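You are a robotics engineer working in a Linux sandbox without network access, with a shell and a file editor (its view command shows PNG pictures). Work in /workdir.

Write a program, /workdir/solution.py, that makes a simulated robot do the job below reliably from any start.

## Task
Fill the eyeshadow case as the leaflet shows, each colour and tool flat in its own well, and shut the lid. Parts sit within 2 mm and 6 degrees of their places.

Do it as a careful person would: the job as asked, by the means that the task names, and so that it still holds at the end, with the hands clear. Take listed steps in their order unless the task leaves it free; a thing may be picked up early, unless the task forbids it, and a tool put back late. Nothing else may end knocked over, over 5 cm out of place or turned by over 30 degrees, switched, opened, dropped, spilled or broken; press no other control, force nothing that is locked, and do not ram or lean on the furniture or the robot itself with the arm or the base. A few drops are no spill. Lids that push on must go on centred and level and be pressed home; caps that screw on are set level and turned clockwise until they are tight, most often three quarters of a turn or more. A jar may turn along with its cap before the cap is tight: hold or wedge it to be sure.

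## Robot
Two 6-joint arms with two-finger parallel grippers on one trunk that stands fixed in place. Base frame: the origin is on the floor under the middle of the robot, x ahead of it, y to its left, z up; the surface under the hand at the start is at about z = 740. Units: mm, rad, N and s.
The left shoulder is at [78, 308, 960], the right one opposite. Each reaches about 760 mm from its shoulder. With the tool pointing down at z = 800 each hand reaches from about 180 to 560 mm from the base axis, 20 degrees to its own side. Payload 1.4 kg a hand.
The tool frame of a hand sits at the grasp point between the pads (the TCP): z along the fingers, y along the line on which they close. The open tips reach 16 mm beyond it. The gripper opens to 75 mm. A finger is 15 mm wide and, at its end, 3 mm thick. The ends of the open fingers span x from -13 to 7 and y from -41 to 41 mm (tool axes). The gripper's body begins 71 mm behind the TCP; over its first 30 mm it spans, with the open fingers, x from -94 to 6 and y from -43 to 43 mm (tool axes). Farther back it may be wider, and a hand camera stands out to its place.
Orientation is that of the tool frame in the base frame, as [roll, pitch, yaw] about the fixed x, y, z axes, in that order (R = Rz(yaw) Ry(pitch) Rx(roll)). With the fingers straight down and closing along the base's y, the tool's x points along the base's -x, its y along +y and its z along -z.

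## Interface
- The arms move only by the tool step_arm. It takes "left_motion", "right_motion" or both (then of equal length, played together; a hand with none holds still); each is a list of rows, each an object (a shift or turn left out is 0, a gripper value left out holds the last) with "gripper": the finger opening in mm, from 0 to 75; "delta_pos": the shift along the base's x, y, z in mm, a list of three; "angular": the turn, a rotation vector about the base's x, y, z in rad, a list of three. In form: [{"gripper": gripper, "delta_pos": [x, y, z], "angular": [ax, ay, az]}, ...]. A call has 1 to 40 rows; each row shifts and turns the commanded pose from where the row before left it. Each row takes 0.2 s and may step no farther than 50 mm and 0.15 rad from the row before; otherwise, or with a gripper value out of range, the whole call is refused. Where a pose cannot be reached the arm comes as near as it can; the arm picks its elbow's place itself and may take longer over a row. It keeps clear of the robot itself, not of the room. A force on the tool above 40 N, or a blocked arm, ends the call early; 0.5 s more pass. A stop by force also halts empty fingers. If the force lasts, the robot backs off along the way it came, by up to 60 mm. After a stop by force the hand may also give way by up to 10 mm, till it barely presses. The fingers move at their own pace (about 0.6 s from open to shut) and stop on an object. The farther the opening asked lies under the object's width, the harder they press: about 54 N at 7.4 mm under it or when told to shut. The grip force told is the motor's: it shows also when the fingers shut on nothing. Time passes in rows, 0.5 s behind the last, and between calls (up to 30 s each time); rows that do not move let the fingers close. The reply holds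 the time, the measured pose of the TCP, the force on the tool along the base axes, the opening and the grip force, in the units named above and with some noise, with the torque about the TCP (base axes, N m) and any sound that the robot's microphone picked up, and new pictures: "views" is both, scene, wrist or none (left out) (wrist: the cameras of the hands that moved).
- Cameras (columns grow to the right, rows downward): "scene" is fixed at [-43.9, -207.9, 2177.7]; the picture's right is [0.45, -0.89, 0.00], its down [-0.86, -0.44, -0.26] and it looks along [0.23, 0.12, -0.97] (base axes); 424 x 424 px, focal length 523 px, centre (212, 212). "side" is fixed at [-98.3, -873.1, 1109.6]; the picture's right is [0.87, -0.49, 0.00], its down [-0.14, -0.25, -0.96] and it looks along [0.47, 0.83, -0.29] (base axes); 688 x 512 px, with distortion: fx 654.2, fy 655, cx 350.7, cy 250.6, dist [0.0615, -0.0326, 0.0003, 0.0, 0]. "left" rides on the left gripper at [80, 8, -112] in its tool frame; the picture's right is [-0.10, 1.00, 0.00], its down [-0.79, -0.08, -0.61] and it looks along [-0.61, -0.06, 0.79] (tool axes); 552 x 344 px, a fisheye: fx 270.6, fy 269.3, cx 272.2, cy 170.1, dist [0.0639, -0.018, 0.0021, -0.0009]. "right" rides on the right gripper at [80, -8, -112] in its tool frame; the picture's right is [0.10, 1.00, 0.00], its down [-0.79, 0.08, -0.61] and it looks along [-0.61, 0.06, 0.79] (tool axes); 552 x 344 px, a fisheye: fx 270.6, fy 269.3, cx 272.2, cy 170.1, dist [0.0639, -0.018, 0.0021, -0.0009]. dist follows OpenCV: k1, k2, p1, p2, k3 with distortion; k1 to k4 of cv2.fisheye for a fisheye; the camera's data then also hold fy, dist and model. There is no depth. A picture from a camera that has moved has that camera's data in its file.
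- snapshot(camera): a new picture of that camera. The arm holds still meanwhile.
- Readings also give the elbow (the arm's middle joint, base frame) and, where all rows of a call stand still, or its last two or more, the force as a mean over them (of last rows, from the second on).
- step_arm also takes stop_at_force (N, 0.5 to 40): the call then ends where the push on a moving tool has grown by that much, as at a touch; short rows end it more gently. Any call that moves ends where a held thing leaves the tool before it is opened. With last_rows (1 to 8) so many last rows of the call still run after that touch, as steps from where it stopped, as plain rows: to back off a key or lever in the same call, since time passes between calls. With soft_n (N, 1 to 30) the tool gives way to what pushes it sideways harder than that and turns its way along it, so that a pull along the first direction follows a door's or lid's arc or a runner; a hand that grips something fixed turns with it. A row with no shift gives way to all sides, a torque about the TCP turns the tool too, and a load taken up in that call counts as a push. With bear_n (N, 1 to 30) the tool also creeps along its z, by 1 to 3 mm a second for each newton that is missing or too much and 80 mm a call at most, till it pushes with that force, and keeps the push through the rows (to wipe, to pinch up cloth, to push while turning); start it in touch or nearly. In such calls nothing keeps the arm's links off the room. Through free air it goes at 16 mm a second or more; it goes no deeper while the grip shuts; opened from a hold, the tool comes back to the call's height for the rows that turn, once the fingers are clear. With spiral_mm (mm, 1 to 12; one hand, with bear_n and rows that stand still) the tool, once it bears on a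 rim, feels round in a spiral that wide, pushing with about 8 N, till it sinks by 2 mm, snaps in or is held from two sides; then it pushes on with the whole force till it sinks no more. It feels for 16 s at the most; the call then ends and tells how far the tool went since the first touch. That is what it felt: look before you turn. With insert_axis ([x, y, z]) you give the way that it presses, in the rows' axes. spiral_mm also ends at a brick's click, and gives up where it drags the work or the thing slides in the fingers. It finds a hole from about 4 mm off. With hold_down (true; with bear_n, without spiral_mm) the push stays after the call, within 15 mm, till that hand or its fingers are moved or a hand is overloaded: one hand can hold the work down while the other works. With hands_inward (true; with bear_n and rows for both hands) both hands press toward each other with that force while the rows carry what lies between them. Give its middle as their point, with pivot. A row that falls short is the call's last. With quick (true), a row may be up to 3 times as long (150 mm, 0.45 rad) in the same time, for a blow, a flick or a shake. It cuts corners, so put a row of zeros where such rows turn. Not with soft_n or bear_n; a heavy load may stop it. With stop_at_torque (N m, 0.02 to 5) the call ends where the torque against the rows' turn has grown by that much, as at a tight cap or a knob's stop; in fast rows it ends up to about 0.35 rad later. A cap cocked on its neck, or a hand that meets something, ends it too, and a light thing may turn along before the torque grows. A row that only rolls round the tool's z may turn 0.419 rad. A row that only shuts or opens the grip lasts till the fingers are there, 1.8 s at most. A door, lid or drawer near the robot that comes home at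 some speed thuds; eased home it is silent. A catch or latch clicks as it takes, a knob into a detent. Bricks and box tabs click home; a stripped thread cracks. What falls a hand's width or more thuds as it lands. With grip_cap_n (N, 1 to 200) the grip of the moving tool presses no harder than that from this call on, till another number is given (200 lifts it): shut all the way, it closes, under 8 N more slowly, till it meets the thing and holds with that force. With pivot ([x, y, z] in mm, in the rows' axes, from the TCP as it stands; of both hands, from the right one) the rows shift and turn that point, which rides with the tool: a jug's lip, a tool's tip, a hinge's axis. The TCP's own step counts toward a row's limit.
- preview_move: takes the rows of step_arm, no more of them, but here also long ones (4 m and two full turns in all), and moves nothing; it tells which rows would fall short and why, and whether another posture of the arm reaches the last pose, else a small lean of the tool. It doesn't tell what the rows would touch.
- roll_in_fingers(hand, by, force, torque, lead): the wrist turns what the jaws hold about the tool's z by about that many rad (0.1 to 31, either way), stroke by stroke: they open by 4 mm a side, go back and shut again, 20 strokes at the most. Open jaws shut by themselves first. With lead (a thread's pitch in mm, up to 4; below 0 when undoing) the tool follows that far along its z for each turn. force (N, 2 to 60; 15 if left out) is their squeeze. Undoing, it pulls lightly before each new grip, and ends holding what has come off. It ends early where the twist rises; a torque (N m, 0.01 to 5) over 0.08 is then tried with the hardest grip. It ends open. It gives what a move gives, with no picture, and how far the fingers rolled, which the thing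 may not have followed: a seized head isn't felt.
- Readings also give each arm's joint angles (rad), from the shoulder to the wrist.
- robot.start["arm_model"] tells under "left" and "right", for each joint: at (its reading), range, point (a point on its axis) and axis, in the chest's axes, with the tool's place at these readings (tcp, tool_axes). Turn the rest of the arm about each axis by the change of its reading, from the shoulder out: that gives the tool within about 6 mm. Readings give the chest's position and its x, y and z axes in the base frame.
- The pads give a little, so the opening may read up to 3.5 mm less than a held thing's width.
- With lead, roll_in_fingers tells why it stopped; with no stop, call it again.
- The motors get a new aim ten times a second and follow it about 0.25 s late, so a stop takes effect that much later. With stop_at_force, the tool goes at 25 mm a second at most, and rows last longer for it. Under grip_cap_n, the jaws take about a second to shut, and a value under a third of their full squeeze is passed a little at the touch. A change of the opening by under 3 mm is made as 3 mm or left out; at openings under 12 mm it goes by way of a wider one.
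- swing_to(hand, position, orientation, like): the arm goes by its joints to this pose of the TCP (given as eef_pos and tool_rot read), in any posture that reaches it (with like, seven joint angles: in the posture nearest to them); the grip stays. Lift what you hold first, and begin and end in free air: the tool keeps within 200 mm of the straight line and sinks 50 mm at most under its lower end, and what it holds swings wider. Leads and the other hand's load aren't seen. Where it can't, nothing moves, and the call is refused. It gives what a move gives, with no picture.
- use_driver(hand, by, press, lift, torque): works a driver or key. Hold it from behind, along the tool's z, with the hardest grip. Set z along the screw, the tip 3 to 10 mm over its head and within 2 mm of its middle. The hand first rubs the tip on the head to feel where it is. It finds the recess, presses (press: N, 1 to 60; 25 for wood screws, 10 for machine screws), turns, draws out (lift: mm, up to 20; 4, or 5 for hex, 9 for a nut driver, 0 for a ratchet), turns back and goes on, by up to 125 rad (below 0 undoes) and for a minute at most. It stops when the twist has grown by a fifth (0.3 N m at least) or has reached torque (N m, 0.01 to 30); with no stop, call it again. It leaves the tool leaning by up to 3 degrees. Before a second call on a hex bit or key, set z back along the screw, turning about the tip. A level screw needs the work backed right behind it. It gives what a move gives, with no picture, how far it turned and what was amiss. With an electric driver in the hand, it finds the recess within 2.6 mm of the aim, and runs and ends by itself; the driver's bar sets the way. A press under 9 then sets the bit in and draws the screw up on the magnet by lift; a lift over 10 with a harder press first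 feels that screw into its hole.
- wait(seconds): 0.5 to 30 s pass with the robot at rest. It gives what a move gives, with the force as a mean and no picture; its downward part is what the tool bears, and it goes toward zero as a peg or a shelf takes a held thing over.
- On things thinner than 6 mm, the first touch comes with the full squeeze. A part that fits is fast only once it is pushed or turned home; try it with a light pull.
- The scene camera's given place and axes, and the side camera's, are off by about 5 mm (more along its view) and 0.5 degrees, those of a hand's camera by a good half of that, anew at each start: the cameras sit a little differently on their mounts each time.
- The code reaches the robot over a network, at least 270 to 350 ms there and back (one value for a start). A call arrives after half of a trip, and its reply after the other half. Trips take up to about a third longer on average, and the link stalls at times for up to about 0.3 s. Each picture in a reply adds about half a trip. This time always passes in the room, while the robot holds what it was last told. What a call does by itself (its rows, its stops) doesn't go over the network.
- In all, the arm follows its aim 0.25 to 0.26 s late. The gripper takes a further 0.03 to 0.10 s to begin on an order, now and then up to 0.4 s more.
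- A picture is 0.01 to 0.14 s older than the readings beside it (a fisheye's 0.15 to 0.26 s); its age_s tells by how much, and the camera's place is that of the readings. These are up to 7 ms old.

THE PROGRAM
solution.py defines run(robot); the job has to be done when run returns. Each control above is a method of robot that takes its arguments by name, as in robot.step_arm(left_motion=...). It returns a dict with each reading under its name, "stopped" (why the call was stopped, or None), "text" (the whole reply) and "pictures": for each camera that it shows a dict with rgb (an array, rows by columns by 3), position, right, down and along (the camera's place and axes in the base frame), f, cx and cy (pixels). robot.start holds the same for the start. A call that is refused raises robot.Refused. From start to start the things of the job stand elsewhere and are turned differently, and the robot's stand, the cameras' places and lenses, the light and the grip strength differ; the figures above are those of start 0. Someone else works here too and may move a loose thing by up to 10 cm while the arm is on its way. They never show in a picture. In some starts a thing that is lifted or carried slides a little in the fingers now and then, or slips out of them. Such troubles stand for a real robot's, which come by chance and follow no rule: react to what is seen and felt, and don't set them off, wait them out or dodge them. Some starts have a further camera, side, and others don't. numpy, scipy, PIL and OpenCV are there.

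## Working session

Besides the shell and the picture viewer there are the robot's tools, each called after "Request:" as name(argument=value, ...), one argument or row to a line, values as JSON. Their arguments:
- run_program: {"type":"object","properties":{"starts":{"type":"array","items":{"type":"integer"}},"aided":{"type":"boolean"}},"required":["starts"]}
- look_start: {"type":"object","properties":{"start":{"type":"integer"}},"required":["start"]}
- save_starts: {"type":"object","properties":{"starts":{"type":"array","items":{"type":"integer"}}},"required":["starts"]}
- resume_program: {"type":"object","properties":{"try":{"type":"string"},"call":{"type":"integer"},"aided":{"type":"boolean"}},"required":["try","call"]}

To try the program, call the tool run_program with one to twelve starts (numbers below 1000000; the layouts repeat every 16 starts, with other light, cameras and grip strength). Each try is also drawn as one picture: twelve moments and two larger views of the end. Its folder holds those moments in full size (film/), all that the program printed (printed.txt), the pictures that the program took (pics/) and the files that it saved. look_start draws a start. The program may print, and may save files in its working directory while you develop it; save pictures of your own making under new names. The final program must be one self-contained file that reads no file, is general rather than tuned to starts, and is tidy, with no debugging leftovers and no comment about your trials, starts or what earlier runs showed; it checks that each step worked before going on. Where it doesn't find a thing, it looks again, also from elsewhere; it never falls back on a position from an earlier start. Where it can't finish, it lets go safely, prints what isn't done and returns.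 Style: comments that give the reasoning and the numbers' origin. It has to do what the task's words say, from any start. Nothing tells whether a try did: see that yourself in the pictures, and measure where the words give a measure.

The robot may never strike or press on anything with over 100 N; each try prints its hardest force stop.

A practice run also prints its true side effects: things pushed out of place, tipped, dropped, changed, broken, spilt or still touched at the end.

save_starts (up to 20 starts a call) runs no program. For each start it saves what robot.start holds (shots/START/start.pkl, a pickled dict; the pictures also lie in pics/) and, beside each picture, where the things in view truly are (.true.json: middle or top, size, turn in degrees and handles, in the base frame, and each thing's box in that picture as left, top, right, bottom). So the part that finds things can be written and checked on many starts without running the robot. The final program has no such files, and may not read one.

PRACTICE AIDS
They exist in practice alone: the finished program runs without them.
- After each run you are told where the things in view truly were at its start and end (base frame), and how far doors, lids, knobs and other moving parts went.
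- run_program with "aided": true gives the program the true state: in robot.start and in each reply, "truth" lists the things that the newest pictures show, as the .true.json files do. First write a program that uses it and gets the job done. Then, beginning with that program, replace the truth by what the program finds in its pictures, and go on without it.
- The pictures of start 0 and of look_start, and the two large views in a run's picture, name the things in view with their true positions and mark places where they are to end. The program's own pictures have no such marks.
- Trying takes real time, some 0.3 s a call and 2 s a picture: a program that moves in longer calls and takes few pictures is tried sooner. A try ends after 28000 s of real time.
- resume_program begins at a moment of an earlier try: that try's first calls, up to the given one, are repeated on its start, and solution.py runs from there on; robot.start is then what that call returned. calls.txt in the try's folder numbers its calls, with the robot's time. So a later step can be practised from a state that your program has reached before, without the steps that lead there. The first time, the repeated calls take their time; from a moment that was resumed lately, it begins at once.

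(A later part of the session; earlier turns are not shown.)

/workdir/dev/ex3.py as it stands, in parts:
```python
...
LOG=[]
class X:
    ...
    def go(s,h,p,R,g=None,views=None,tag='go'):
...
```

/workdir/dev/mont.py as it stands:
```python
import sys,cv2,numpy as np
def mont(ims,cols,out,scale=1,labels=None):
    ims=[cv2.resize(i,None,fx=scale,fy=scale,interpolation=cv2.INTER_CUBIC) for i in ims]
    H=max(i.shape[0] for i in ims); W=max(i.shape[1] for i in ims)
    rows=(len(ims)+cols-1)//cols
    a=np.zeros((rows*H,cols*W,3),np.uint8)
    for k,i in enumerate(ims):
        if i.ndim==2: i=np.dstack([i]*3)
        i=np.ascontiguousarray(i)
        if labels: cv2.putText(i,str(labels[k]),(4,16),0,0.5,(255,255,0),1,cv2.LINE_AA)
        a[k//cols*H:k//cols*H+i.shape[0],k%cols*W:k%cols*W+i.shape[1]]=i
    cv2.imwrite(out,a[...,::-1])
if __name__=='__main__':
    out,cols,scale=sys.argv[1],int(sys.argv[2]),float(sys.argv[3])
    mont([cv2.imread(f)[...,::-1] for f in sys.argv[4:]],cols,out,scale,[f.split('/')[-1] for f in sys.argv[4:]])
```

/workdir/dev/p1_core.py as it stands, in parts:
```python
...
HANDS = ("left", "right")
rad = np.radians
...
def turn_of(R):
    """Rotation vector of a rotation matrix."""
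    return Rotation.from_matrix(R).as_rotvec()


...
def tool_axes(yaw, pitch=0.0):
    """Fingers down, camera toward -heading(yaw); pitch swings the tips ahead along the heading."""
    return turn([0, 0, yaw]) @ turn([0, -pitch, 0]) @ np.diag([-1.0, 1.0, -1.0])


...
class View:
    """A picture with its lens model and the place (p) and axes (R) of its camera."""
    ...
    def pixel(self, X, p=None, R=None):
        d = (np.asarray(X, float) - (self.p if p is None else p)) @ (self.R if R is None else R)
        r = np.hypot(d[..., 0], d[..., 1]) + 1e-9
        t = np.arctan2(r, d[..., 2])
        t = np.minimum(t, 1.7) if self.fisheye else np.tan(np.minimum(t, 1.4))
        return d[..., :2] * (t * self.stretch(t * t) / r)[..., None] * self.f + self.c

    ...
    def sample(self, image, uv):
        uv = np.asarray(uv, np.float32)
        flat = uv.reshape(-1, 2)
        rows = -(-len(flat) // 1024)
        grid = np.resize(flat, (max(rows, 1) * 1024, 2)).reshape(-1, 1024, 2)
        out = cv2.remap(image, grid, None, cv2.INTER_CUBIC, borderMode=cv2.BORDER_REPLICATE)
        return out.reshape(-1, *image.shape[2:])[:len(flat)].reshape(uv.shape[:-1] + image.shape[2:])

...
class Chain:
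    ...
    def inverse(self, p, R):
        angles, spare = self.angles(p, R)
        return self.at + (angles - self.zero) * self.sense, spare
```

View /workdir/v/a.png

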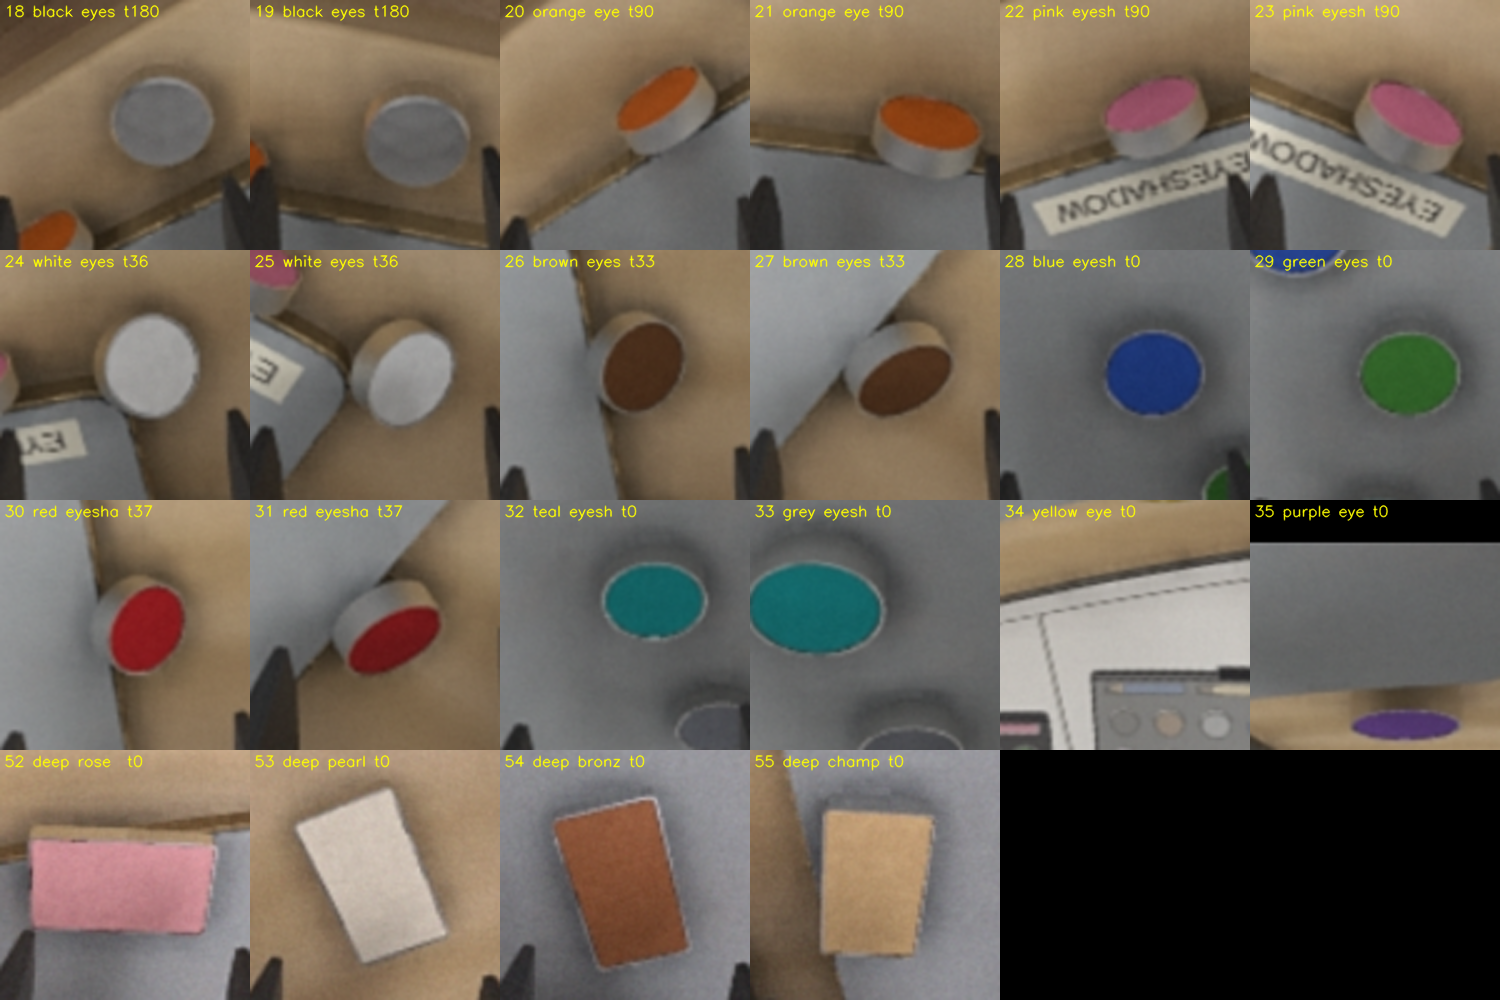

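View /workdir/v/b.png

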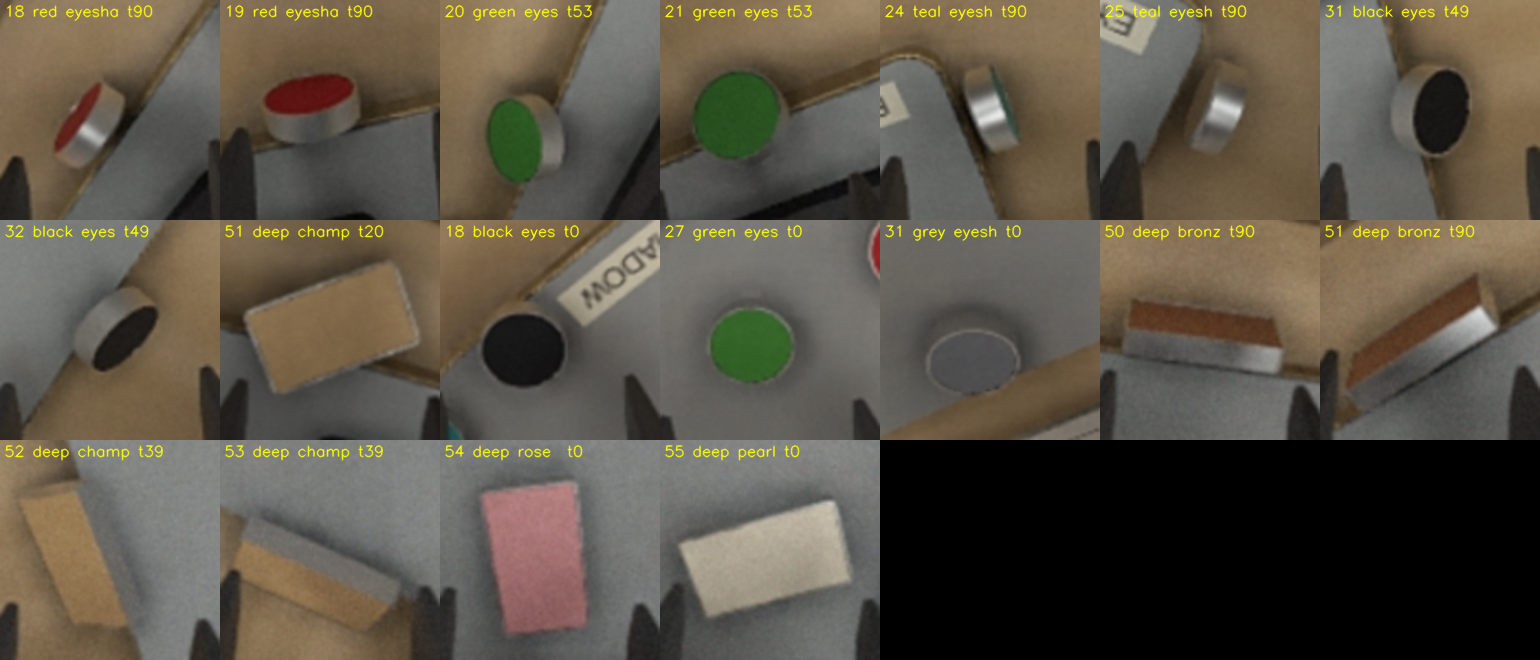

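```bash
cd /workdir/dev; python3 -c "
from p1_core import *
from mont import mont
import pickle
L=pickle.load(open(f'../runs/004_start10/log.pkl','rb'))
for i in (32,33,34,35): print(L[i]['left_eef_pos'],L[i]['cmd'][0],L[i]['left_tool_rot'],L[i]['left_joint angles'])
I=[4,6,8,15,16,33,34,35,50]
mont([L[i]['pictures'][L[i]['h']]['rgb'] for i in I],3,'../v/a.png',1,[f\"{i} {L[i]['tag']}\" for i in I])
"
```

```text
[559.1, 97.4, 808.5] [562.  95. 816.] [-3.136, 0.244, 2.768] [0.384, 1.26, 0.0, 0.504, 1.133, 1.567, 0.01]
[618.4, 93.8, 814.6] [620.  95. 816.] [-3.134, 0.525, 2.798] [0.353, 1.155, 0.0, 0.742, 0.719, 1.567, 0.007]
[687.3, 83.0, 811.6] [691.  83. 816.] [-3.137, 0.762, 2.814] [0.332, 1.346, 0.0, 0.478, 0.555, 1.567, 0.002]
[746.6, 201.6, 812.4] [746. 201. 805.] [3.142, 0.97, 3.002] [0.143, 1.285, 0.0, 0.726, 0.161, 1.573, 0.002]
```

View /workdir/v/a.png

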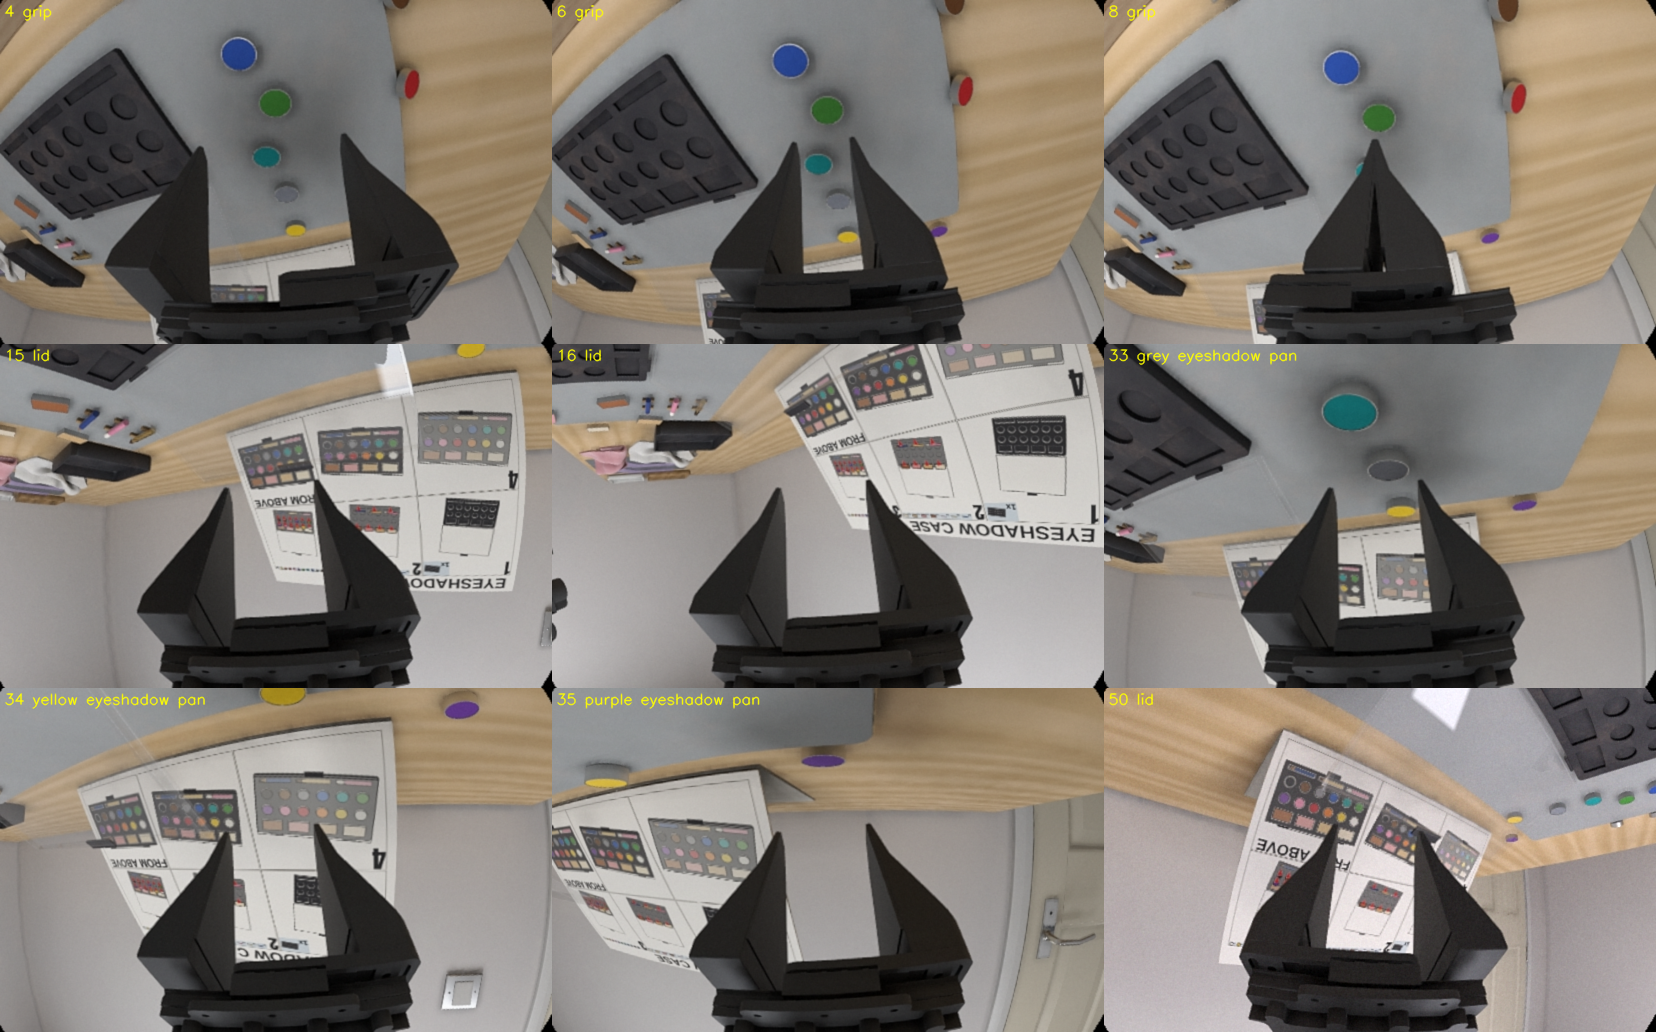

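```bash
cd /workdir/dev; python3 -c "
from p1_core import *
import pickle
np.set_printoptions(suppress=True,precision=1,linewidth=200)
L=pickle.load(open(f'../runs/004_start10/log.pkl','rb'))
for i in list(range(3,9))+[32,33,34,35]:
    r=L[i]; print(i,r['time_s'],r['left_eef_pos'],r['cmd'][0],r['left_tool_rot'],r['left_joint angles'],r['left_contact_force'])
    if r['pictures']:
        v=View(r['pictures']['left']); print('    ',v.p,[(t['name'][:5],v.pixel(t['centre'])) for t in r['truth'] if t['name'][:4] in ('blue','teal','grey','yell','purp')])
"
```

```text
3 9.8 [497.2, 134.8, 860.0] [500. 135. 850.] [-3.136, 0.012, 2.779] [0.36, 1.119, 0.0, 0.59, 1.421, 1.566, -0.003] [2.2, -0.9, 1.9]
4 11.7 [497.3, 134.5, 860.3] [500. 135. 850.] [-3.136, 0.012, 2.779] [0.361, 1.119, 0.0, 0.59, 1.421, 1.566, -0.002] [2.8, -1.1, 1.8]
     [423.1 172.  971.9] [('yello', array([303.2, 235.3])), ('purpl', array([395.1, 224.4])), ('teal ', array([265.6, 159.9])), ('blue ', array([228.8,  60.5])), ('grey ', array([289.5, 197.4]))]
5 13.9 [495.5, 134.9, 855.5] [500. 135. 850.] [-3.136, 0.002, 2.78] [0.361, 1.126, 0.0, 0.597, 1.417, 1.566, -0.002] [-0.7, 0.9, 0.5]
     [422.7 172.  968.1] [('yello', array([303.5, 241.1])), ('purpl', array([396.1, 229.9])), ('teal ', array([265.8, 165.7])), ('blue ', array([228.7,  65.4])), ('grey ', array([289.8, 203.4]))]
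6 16.2 [495.4, 135.1, 855.0] [500. 135. 850.] [-3.136, 0.002, 2.779] [0.36, 1.122, 0.0, 0.607, 1.41, 1.566, -0.002] [0.8, -0.4, 1.3]
     [422.6 172.3 967.3] [('yello', array([303.5, 241.4])), ('purpl', array([396.3, 230.3])), ('teal ', array([265.7, 166.2])), ('blue ', array([228.4,  65.8])), ('grey ', array([289.8, 203.8]))]
7 18.4 [496.7, 134.4, 855.9] [500. 135. 850.] [-3.138, 0.002, 2.782] [0.361, 1.138, 0.0, 0.571, 1.431, 1.567, 0.002] [1.2, 0.3, 1.2]
     [423.4 170.9 968.4] [('yello', array([303.1, 240.2])), ('purpl', array([395.7, 229.2])), ('teal ', array([265.6, 164.5])), ('blue ', array([228.7,  63.8])), ('grey ', array([289.5, 202.3]))]
8 20.7 [493.2, 135.6, 849.6] [500. 135. 850.] [-3.138, -0.011, 2.784] [0.361, 1.124, 0.0, 0.625, 1.401, 1.567, 0.002] [-3.5, 0.9, -1.3]
     [421.5 172.  963. ] [('yello', array([303.5, 247.8])), ('purpl', array([396.8, 236.4])), ('teal ', array([265.7, 172.7])), ('blue ', array([228.3,  71.4])), ('grey ', array([289.9, 210.4]))]
32 88.0 [559.1, 97.4, 808.5] [562.  95. 816.] [-3.136, 0.244, 2.768] [0.384, 1.26, 0.0, 0.504, 1.133, 1.567, 0.01] [7.7, -2.9, -1.9]
     [463.8 144.3 898.4] [('yello', array([317.5, 200.3])), ('purpl', array([429. , 185.5])), ('teal ', array([269. , 104.1])), ('blue ', array([203.8, -57.3])), ('grey ', array([302.4, 155.5]))]
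33 89.8 [618.4, 93.8, 814.6] [620.  95. 816.] [-3.134, 0.525, 2.798] [0.353, 1.155, 0.0, 0.742, 0.719, 1.567, 0.007] [-9.5, 3.7, -0.3]
     [502.6 144.9 872.2] [('yello', array([293.1, 130.4])), ('purpl', array([425.8, 119.5])), ('teal ', array([218.4,   5.2])), ('blue ', array([ 108.6, -199.7])), ('grey ', array([270.3,  75. ]))]
34 91.8 [687.3, 83.0, 811.6] [691.  83. 816.] [-3.137, 0.762, 2.814] [0.332, 1.346, 0.0, 0.478, 0.555, 1.567, 0.002] [10.3, -4.2, -0.3]
     [561.6 135.6 838.2] [('yello', array([267.2,  67.1])), ('purpl', array([451.3,  59.3])), ('teal ', array([  97. , -143.3])), ('blue ', array([  -2.4, -209.8])), ('grey ', array([217. , -23.9]))]
35 94.1 [746.6, 201.6, 812.4] [746. 201. 805.] [3.142, 0.97, 3.002] [0.143, 1.285, 0.0, 0.726, 0.161, 1.573, 0.002] [-12.6, 1.3, 0.4]
     [611.1 229.1 810.9] [('yello', array([25.6, 76.6])), ('purpl', array([259.7,  33.6])), ('teal ', array([-179.5,   40. ])), ('blue ', array([-184.3,   57.8])), ('grey ', array([-92.8,  45.1]))]
```

```bash
cd /workdir/dev; sed -n '1,/^def run/p' ex3.py | head -n -1 > exh.py; cat > ex4.py <<'E'
def run(robot):
    np.set_printoptions(suppress=True,precision=1,linewidth=200)
    x=X(robot); h='right'; C=x.C[h]
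    def show(tag,r):
        p=np.array(r[h+'_eef_pos']); R=Rotation.from_euler('xyz',r[h+'_tool_rot']).as_matrix()
        print(f"{tag:8s}{r['time_s']:6.1f}",p-x.cmd[h][0],(C.inverse(p,R)[0]-C.inverse(*x.cmd[h])[0])*1e3,np.array(r[h+'_contact_force']))
    def rows(ds,tag,**k):
        r=robot.step_arm(right_motion=[dict(delta_pos=list(map(float,d))) for d in ds],**k); x.cmd[h]=(x.cmd[h][0]+np.sum(ds,0),x.cmd[h][1]); show(tag,r)
    for P,a in (([400,-300,810],0),([530,-300,810],0),([640,-330,830],32)):
        print(P)
        x.go(h,[380,-300,900],tool_axes(0,0)); x.go(h,P,tool_axes(0,rad(a))); show('go',LOG[-1])
        for i in range(4): show('wait',robot.wait(seconds=0.5))
        for i in range(3): show('zero',robot.step_arm(right_motion=[{}]))
        for g in (30,60,30): show('grip',robot.step_arm(right_motion=[dict(gripper=g)]+[{}]*3))
        x.g[h]=30
        for i in range(2): show('wait',robot.wait(seconds=0.5))
        for i in range(5): rows([[0,0,0.01]],'tiny')
        for i in range(14): rows([[0,0,-1.5]],'down')
        rows([[0,0,3]]*7,'up'); rows([[0,0,-1]]*20,'slowdn'); rows([[0,0,3]]*7,'up'); rows([[0,0,-1]]*20,'slowdn'); rows([[0,0,3]]*7,'up'); rows([[0,0,-1]]*20,'slowdn')
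E
cat p1_core.py exh.py ex4.py > ../solution.py
```

```text
(no output)
```

Request:
run_program(
  starts=[0],
  aided=true,
)

```text
start 0: the program ran to its end; ended at 187 s after 117 calls; force stops 0; side effects: none; picture: runs/005_start0/film.png
truly, at the start (base frame, mm): white eyeshadow pan middle [409.0, 74.0, 756.0], turned -85.0 degrees; yellow eyeshadow pan middle [584.0, 82.0, 756.0], turned 83.0 degrees; orange eyeshadow pan middle [306.0, 136.0, 756.0], turned -116.0 degrees; red eyeshadow pan middle [473.0, 132.0, 756.0], turned -11.0 degrees; pink eyeshadow pan middle [459.0, 210.0, 756.0], turned -121.0 degrees; purple eyeshadow pan middle [583.0, 199.0, 756.0], turned 98.0 degrees; green eyeshadow pan middle [473.0, 74.0, 756.0], turned 26.0 degrees; teal eyeshadow pan middle [361.0, 93.0, 756.0], turned 172.0 degrees; blue eyeshadow pan middle [288.0, 212.0, 756.0], turned 119.0 degrees; grey eyeshadow pan middle [548.0, 154.0, 756.0], turned 86.0 degrees; brown eyeshadow pan middle [271.0, 28.0, 751.0], turned 13.0 degrees; black eyeshadow pan middle [409.0, 170.0, 756.0], turned -106.0 degrees; deep pearl pan middle [290.0, -457.0, 754.0], turned 44.0 degrees; deep champagne pan middle [358.0, -453.0, 755.0], turned 158.0 degrees; deep rose pan middle [351.0, -350.0, 756.0], turned 84.0 degrees; deep bronze pan middle [447.0, -443.0, 756.0], turned -169.0 degrees
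truly, at the end (base frame, mm): white eyeshadow pan middle [409.0, 74.0, 756.0], turned -85.0 degrees; yellow eyeshadow pan middle [584.0, 82.0, 756.0], turned 83.0 degrees; orange eyeshadow pan middle [306.0, 136.0, 756.0], turned -116.0 degrees; red eyeshadow pan middle [473.0, 132.0, 756.0], turned -11.0 degrees; pink eyeshadow pan middle [459.0, 210.0, 756.0], turned -121.0 degrees; purple eyeshadow pan middle [583.0, 199.0, 756.0], turned 98.0 degrees; green eyeshadow pan middle [473.0, 74.0, 756.0], turned 26.0 degrees; teal eyeshadow pan middle [361.0, 93.0, 756.0], turned 172.0 degrees; blue eyeshadow pan middle [288.0, 212.0, 756.0], turned 119.0 degrees; grey eyeshadow pan middle [548.0, 154.0, 756.0], turned 86.0 degrees; brown eyeshadow pan middle [271.0, 28.0, 751.0], turned 13.0 degrees; black eyeshadow pan middle [409.0, 170.0, 756.0], turned -106.0 degrees; deep pearl pan middle [290.0, -457.0, 754.0], turned 44.0 degrees; deep champagne pan middle [358.0, -453.0, 755.0], turned 158.0 degrees; deep rose pan middle [351.0, -350.0, 756.0], turned 84.0 degrees; deep bronze pan middle [447.0, -443.0, 756.0], turned -169.0 degrees
0.9 -0.5]
grip     141.2 [-0.6  2.1  6.7] [  4.5 -14.5   1.8   9.    4.7   5.3] [-0.6 -0.3  1.2]
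grip     143.1 [-0.6  2.3  6.6] [  5.5 -14.6   2.4   8.4   7.2   6.1] [-1.4 -0.6  0.5]
wait     144.4 [-0.6  2.2  6.6] [  5.3 -14.6   2.4   8.4   7.1   6. ] [-1.5  0.8  0.4]
wait     145.7 [-0.6  2.2  6.5] [  5.3 -14.5   2.6   8.1   7.1   6. ] [-2.   0.4  0.9]
tiny     146.8 [-0.6  2.2  6.4] [  5.3 -14.4   2.8   7.7   7.1   6. ] [-0.5  0.6  0.1]
tiny     147.8 [-0.7  2.2  6.4] [  5.3 -14.9   3.9   7.2   7.1   5.9] [-0.5  0.3  1. ]
tiny     148.8 [-0.7  2.1  6.3] [  5.1 -14.8   4.1   6.9   7.    5.8] [-1.4 -0.5  0.9]
tiny     149.9 [-0.7  2.1  6.3] [  5.1 -14.8   4.1   6.9   7.    5.8] [-2.2  0.1  0.4]
tiny     151.0 [-0.7  2.1  6.2] [  5.1 -14.7   4.4   6.5   7.    5.8] [-0.5  0.5  0.5]
down     152.1 [0.5 2.  7.7] [  5.  -15.4   1.5   5.1   6.7   5.8] [ 1.2 -0.2  1.7]
down     153.1 [0.9 1.6 9.2] [  4.2 -16.9  -0.9   7.1   6.2   5.2] [0.6 0.3 1.3]
down     154.1 [0.5 0.4 8.6] [  1.2 -14.7  -3.8  10.9   2.2   1.8] [-1.6  1.2  1.4]
down     155.2 [0.3 0.4 9.1] [  1.2 -16.4  -2.6  11.4   2.2   1.8] [-1.7  0.4  0.8]
down     156.2 [ 1.   0.5 10.4] [  1.7 -15.3  -9.6  16.3   2.8   1.2] [-6.2  0.8  1.5]
down     157.2 [ 1.3  0.4 10.4] [  1.5 -13.8 -12.4  17.6   2.7   1. ] [-0.9  0.   2.8]
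down     158.3 [ 1.6  0.1 11.5] [  0.7 -15.6 -12.7  17.7   1.7   1.3] [0.4 0.6 1.9]
down     159.4 [ 0.8  0.2 10.2] [  0.9 -16.7  -6.6  14.7   2.    1.5] [ 1.2 -0.7  1.7]
down     160.4 [ 1.   0.  11.1] [  0.5 -16.6 -10.1  18.    1.8   1.2] [0.8 0.8 1.3]
down     161.5 [ 1.2  0.4 11.5] [  1.3 -16.2 -12.3  19.9   2.2   1.8] [ 0.1 -0.4  1.5]
down     162.5 [ 1.5  0.1 11.4] [  0.6 -16.8 -10.   16.3   1.2   0.5] [-0.6  0.5  1.5]
down     163.6 [ 2.2  0.5 12.1] [  1.5 -16.4 -12.9  16.7   2.1   2.2] [-2.   0.1  2. ]
down     164.6 [ 1.5  0.  10.7] [  0.5 -15.3 -10.5  16.2   1.6   1.1] [-2.9 -0.2  2.2]
down     165.7 [ 1.9 -0.1 12.1] [  0.2 -18.2  -9.5  15.2   0.8   0.1] [ 0.7 -0.1  1. ]
up       167.9 [-1.3  0.5 -6.4] [  1.4   5.6  13.4 -13.6   2.8   1.4] [-2.8  0.6 -1.3]
slowdn   172.8 [0.  0.2 9.1] [  0.8 -17.1  -2.   13.5   2.    1.2] [1.5 0.3 1.1]
up       175.0 [-1.8  0.  -7.1] [  0.6   7.1  12.3 -11.    3.1   1.6] [-3.6  0.4 -1.9]
slowdn   179.9 [1.5 0.1 9.5] [  0.8 -12.8 -10.7  15.    1.9   1.4] [-1.8  0.1  1.9]
up       182.1 [ 0.1 -0.3 -4.5] [  0.1   6.8   5.  -10.3   2.6   1.4] [ 0.2  0.6 -1.5]
slowdn   187.0 [ 1.9 -0.9 10. ] [ -0.7 -13.1 -11.4  13.9   2.6   1.1] [4.4 1.  1.6]
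```

```bash
cd /workdir; head -75 runs/005_start0/printed.txt
```

```text
[400, -300, 810]
go         3.8 [3.2 0.6 4.6] [  4.  -13.9  -1.3  -2.7   6.7   7.6] [-0.1  1.   1.5]
wait       5.1 [3.1 0.6 4.5] [  4.  -14.1  -0.7  -3.2   6.7   7.6] [0.8 0.8 1.4]
wait       6.5 [3.  0.6 4.4] [  4.  -12.5  -2.5  -1.    6.7   7.6] [ 0.1 -0.3  1.5]
wait       7.9 [2.9 0.5 4.3] [  3.8 -12.6  -1.8  -1.6   6.7   7.4] [ 0.3 -0.1  1.4]
wait       9.2 [2.8 0.5 4.2] [  3.8 -12.7  -1.1  -2.1   6.7   7.4] [0.  0.8 2.2]
zero      10.3 [2.8 0.5 4.1] [  3.8 -12.5  -1.   -2.4   6.7   7.4] [-1.   0.5  1.3]
zero      11.3 [2.7 0.5 4.1] [  3.8 -12.9  -0.4  -2.7   6.7   7.4] [-0.9  0.8  1.3]
zero      12.4 [2.5 0.2 4. ] [  3.  -13.4   0.8  -3.4   6.7   6.6] [-0.2 -0.2  1.7]
grip      14.4 [1.  0.2 1.4] [ 2.1 -3.8 -1.1 -0.1  3.6  1.5] [-2.6  0.4  0.8]
grip      16.2 [1.2 0.3 1.3] [ 2.2 -2.9 -2.1  0.   3.6  3.7] [-0.9  0.   0.2]
grip      18.1 [1.2 0.  1.3] [ 1.4 -2.9 -2.1  0.   3.6  3. ] [0.  0.2 1. ]
wait      19.4 [ 1.2 -0.1  1.3] [ 1.1 -2.9 -2.1  0.   3.6  2.7] [-0.3  0.4  0.3]
wait      20.8 [ 1.2 -0.1  1.2] [ 1.1 -2.7 -1.9 -0.3  3.6  2.7] [-0.2  0.7  1.5]
tiny      21.9 [ 1.1 -0.1  1.2] [ 1.1 -3.  -1.4 -0.6  3.6  2.7] [-0.4  1.   0.7]
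tiny      22.9 [ 1.1 -0.2  1.2] [ 0.9 -3.  -1.4 -0.6  3.6  2.4] [0.2 1.  0.7]
tiny      23.9 [ 1.1 -0.2  1.1] [ 0.9 -2.8 -1.2 -1.   3.6  2.4] [-0.2  0.5  0.8]
tiny      25.0 [ 1.  -0.2  1.1] [ 0.6 -3.1 -0.7 -1.2  3.6  4.2] [0.2 0.3 0.6]
tiny      26.1 [ 1.  -0.3  1.1] [ 0.4 -3.1 -0.6 -1.2  3.6  4. ] [0.5 0.7 0.4]
down      27.1 [ 1.1 -0.3  2.4] [ 0.4 -5.3 -2.9  3.3  3.6  4. ] [-1.5  0.1  0.7]
down      28.1 [ 1.  -0.3  3.9] [ 0.4 -8.6 -4.4  8.   3.6  4. ] [-1.5 -0.5  0.5]
down      29.2 [ 1.5 -0.2  4.9] [  0.9 -10.7  -5.8   9.5   3.6   2.4] [-0.6  0.8  1.2]
down      30.2 [ 2.  -0.4  6. ] [  0.1 -13.   -7.4  11.5   3.6   3.7] [-1.   0.1  0.8]
down      31.2 [2.  0.1 5.7] [  1.6 -12.5  -6.9  10.4   3.6   3.2] [-1.4  0.6  1.3]
down      32.3 [ 1.4 -0.4  5.9] [  0.3 -11.5  -8.8  15.3   3.6   1.9] [-3.4  0.8  1.7]
down      33.3 [ 2.1 -0.2  6.2] [  0.9  -9.9 -12.9  17.8   3.6   2.4] [-0.7 -0.7  1.9]
down      34.3 [ 2.1 -0.1  6. ] [  1.1 -11.4  -9.9  14.3   3.6   2.7] [ 1.3 -0.3  1.5]
down      35.4 [1.8 0.  5.9] [  1.4 -10.5 -10.6  16.1   3.6   3. ] [-1.   0.3  2.1]
down      36.4 [ 2.2 -0.1  6.1] [  1.1 -11.4 -10.3  14.8   3.6   2.7] [0.9 0.7 0.7]
down      37.5 [1.7 0.  4.9] [ 1.4 -8.1 -9.8 13.9  3.6  3. ] [-0.7 -0.2  0.9]
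down      38.5 [ 2.3 -0.1  5.2] [  1.1  -8.  -12.2  15.2   3.6   2.7] [-0.2  1.3  1.5]
down      39.6 [2.3 0.  5.1] [  1.4  -7.6 -11.8  14.5   3.6   3. ] [-0.4  0.5  2.3]
down      40.6 [2.3 0.  5.8] [  1.4 -10.9 -10.   13.9   3.6   3. ] [-0.1 -0.1  0.9]
up        42.9 [-4.2  0.1 -8. ] [ 1.6 20.6  7.  -6.6  3.5  3.2] [ 0.2  0.2 -2.6]
slowdn    47.7 [ 1.1 -0.2  5.8] [  0.9 -12.1  -7.3  15.4   3.6   2.4] [-0.6 -0.4  1.9]
up        50.0 [-4.  -0.5 -8.6] [ 0.1 22.4  6.8 -8.2  3.6  1.6] [-0.4 -0.5 -2.3]
slowdn    54.8 [ 2.3 -0.2  6.1] [  0.9 -11.4 -10.5  14.9   3.6   2.4] [0.1 0.1 2. ]
up        57.1 [-4.2  0.  -8.1] [ 1.2 20.6  7.4 -7.1  3.5  3.8] [-0.3 -0.5 -2.4]
slowdn    61.9 [ 1.8 -0.7  6.4] [ -0.7 -11.8 -10.7  17.6   3.6   2.9] [-0.2  0.1  1.6]
[530, -300, 810]
go        66.0 [2.6 1.  5. ] [  3.1 -19.   14.1 -14.2   3.7   3.7] [-7.  -0.5  0.5]
wait      67.4 [2.6 1.1 5. ] [  3.3 -19.   14.1 -14.2   3.7   3.9] [-6.5  0.  -0.4]
wait      68.7 [2.6 1.1 5. ] [  3.3 -19.   14.1 -14.2   3.7   3.9] [-7.9  0.7 -1. ]
wait      70.0 [2.7 1.1 5. ] [  3.3 -18.2  12.5 -13.4   3.7   3.9] [-6.7 -0.1 -0.3]
wait      71.4 [2.7 1.1 4.9] [  3.3 -18.1  12.9 -13.7   3.7   3.9] [-6.3  0.  -0.1]
zero      72.5 [2.7 1.1 4.9] [  3.3 -18.1  12.9 -13.7   3.7   3.9] [-6.6 -0.2 -0.6]
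zero      73.5 [2.8 1.1 4.9] [  3.3 -17.3  11.3 -13.    3.7   3.8] [-5.8 -1.1  0.3]
zero      74.6 [2.8 1.1 4.9] [  3.3 -17.3  11.3 -13.    3.7   3.8] [-6.5  0.7 -0.5]
grip      76.2 [2.8 1.2 4.9] [  3.5 -17.3  11.3 -12.9   3.7   4. ] [-5.5 -0.5  0.2]
grip      78.0 [3.2 1.6 4.6] [  4.2 -17.8  13.2 -16.4   3.7   4.8] [-1.8  0.5  0.9]
grip      79.8 [3.1 1.8 4.6] [  4.8 -18.7  14.8 -17.1   3.7   3.2] [-1.6 -0.7  0.6]
wait      81.2 [3.1 1.8 4.5] [  4.8 -18.6  15.1 -17.5   3.7   3.2] [-1.8  0.7  0.8]
wait      82.5 [3.1 1.8 4.4] [  4.8 -18.6  15.4 -17.8   3.7   3.2] [-1.4  0.2  0.4]
tiny      83.5 [3.  1.8 4.4] [  4.8 -19.4  17.1 -18.7   3.7   3.2] [-1.5 -0.6  0.7]
tiny      84.6 [3.  1.9 4.3] [  5.  -15.4   9.9 -13.6   3.7   3.4] [-1.7  0.6  0.2]
tiny      85.9 [3.  1.9 4.3] [  5.  -15.4  10.  -13.6   3.7   3.4] [-1.   1.4  1.2]
tiny      86.9 [2.9 1.9 4.2] [  5.  -16.1  11.9 -14.8   3.7   3.4] [-1.2 -0.2  0.8]
tiny      88.0 [2.9 1.9 4.2] [  5.  -16.1  11.9 -14.8   3.7   3.4] [-1.2 -0.4  0.4]
down      89.0 [3.1 1.3 5.4] [  3.6 -19.1  12.7 -14.6   3.7   4.2] [3.6 0.4 0.7]
down      90.1 [-0.3  1.   3.5] [  3.1 -18.1  20.6  -9.4   3.6   3.7] [1.6 0.2 0.8]
down      91.2 [-1.7  0.9  3.4] [  2.9 -19.5  24.5  -7.    3.6   3.5] [-2.6 -0.1  0.6]
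down      92.2 [-1.5  0.4  4.8] [  1.8 -20.7  21.2  -3.5   3.6   3.4] [-1.7  0.   0.3]
down      93.2 [-1.6  1.2  5.9] [  3.5 -20.3  16.2   2.1   3.6   4.1] [-10.2  -0.2  -0.5]
down      94.2 [-0.6  0.3  7.2] [  1.6 -19.2   8.    6.2   3.6   3.2] [-3.9 -0.3  0.8]
down      95.3 [-0.8  0.7  7.2] [  2.6 -18.9   8.    6.9   3.6   2. ] [-3.4 -0.5  0.9]
down      96.4 [ 0.6 -0.3  7.8] [ -0.2 -18.1   3.2   5.9   1.6   1.4] [-7.6  1.1  0.9]
down      97.4 [ 0.2 -0.1  5.4] [ 0.8 -8.3 -5.6 10.9  3.6  2.4] [-6.6 -0.1 -0.2]
down      98.5 [0.4 0.  6.6] [  1.  -11.6  -4.2  10.8   3.6   2.6] [-2.8  0.5  0.6]
down      99.5 [0.4 0.  8. ] [  1.  -12.8  -7.4  15.2   3.6   2.6] [-3.   0.4  1.9]
down     100.6 [0.7 0.  8.8] [  1.  -11.2 -13.6  19.9   3.6   2.6] [-2.7  0.5  1.2]
down     101.6 [1.  0.4 8.2] [  1.8  -8.8 -16.5  20.3   3.6   3.4] [-3.  -0.2  0.8]
down     102.7 [1.5 0.4 9.6] [  1.8 -10.  -19.7  22.7   3.6   3.4] [-2.   0.2  1. ]
up       104.9 [ 1.3  0.1 -2.5] [ 1.2  8.2 -6.3 -3.9  3.6  2.8] [-4.1 -0.6 -1.5]
slowdn   109.8 [-0.5  0.2  3.9] [ 1.4 -7.3 -1.   8.3  3.6  3. ] [-0.7 -0.3  1.1]
up       112.1 [-2.7  0.1 -9.1] [  1.2   7.2  24.4 -19.6   3.6   2.8] [-2.1 -0.3 -1.7]
```

```bash
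cd /workdir
cd dev; cat > fing.py <<'E'
from p1_core import *
from mont import mont
import pickle
np.set_printoptions(suppress=True,precision=1,linewidth=200)
def mounts(r,h):
    v=View(r['pictures'][h]); p=np.array(r[h+'_eef_pos']); R=Rotation.from_euler('xyz',r[h+'_tool_rot']).as_matrix()
    return (v.p-p)@R, R.T@v.R
MS={h:[] for h in HANDS}; V={h:[] for h in HANDS}
for s in range(16):
    S=pickle.load(open(f'../shots/{s}/start.pkl','rb'))
    for h in HANDS: m=mounts(S,h); MS[h].append(np.r_[m[0],np.degrees(turn_of(m[1]))]); v=View(S['pictures'][h]); v.p,v.R=m; V[h].append(v)
for h in HANDS:
    print(h,np.mean(MS[h],0).round(3).tolist(),np.std(MS[h],0)); print([(v.f[0],*v.c) for v in V[h]][:6])
ims=[]
for h in HANDS:
  for s in (10,1):
    L=pickle.load(open(f'../runs/004_start{s}/log.pkl','rb'))
    r=[r for r in L if r['tag']=='lid' and r['h']==h][1]
    v=View(r['pictures'][h]); v.p,v.R=mounts(r,h); w=r[h+'_grip_width']
    # unwrap onto the plane x=6 and onto the pad planes
    zs=np.arange(30,-75,-.25); ys=np.arange(-75,75,.25)
    Z,Y=np.meshgrid(zs,ys,indexing='ij'); a=v.sample(v.rgb,v.pixel(np.stack([Y*0+6,Y,Z],-1)))
    xs=np.arange(20,-80,-.25); Z,X=np.meshgrid(zs,xs,indexing='ij')
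    b=[v.sample(v.rgb,v.pixel(np.stack([X,X*0+sg*w/2,Z],-1))) for sg in (-1,1)]
    im=(np.clip(np.hstack([a]+b)/255,0,1)**.55*255).astype('u1')
    for z in (16,0,-20,-40,-60): cv2.line(im,(0,int((30-z)*4)),(1400,int((30-z)*4)),(255,0,0),1)
    for y in (-w/2,w/2): cv2.line(im,(int((y+75)*4),0),(int((y+75)*4),420),(0,255,0),1)
    for o in (600,1000):
        for x in (7,0,-13): cv2.line(im,(o+int((20-x)*4),0),(o+int((20-x)*4),420),(0,255,0),1)
    ims.append(im)
mont(ims[1:],1,'../v/a.png')
E
python3 fing.py
```

```text
left [80.136, 7.873, -112.825, -28.432, -31.378, 91.767] [0.7 1.  0.3 0.1 0.1 0. ]
[(np.float64(270.6), np.float64(272.2), np.float64(170.1)), (np.float64(270.6), np.float64(272.2), np.float64(170.1)), (np.float64(270.6), np.float64(272.2), np.float64(170.1)), (np.float64(270.6), np.float64(272.2), np.float64(170.1)), (np.float64(270.6), np.float64(272.2), np.float64(170.1)), (np.float64(270.6), np.float64(272.2), np.float64(170.1))]
right [80.037, -7.867, -112.95, -30.563, -27.724, 81.095] [0.2 0.2 0.2 0.1 0.1 0. ]
[(np.float64(270.6), np.float64(272.2), np.float64(170.1)), (np.float64(270.6), np.float64(272.2), np.float64(170.1)), (np.float64(270.6), np.float64(272.2), np.float64(170.1)), (np.float64(270.6), np.float64(272.2), np.float64(170.1)), (np.float64(270.6), np.float64(272.2), np.float64(170.1)), (np.float64(270.6), np.float64(272.2), np.float64(170.1))]
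```

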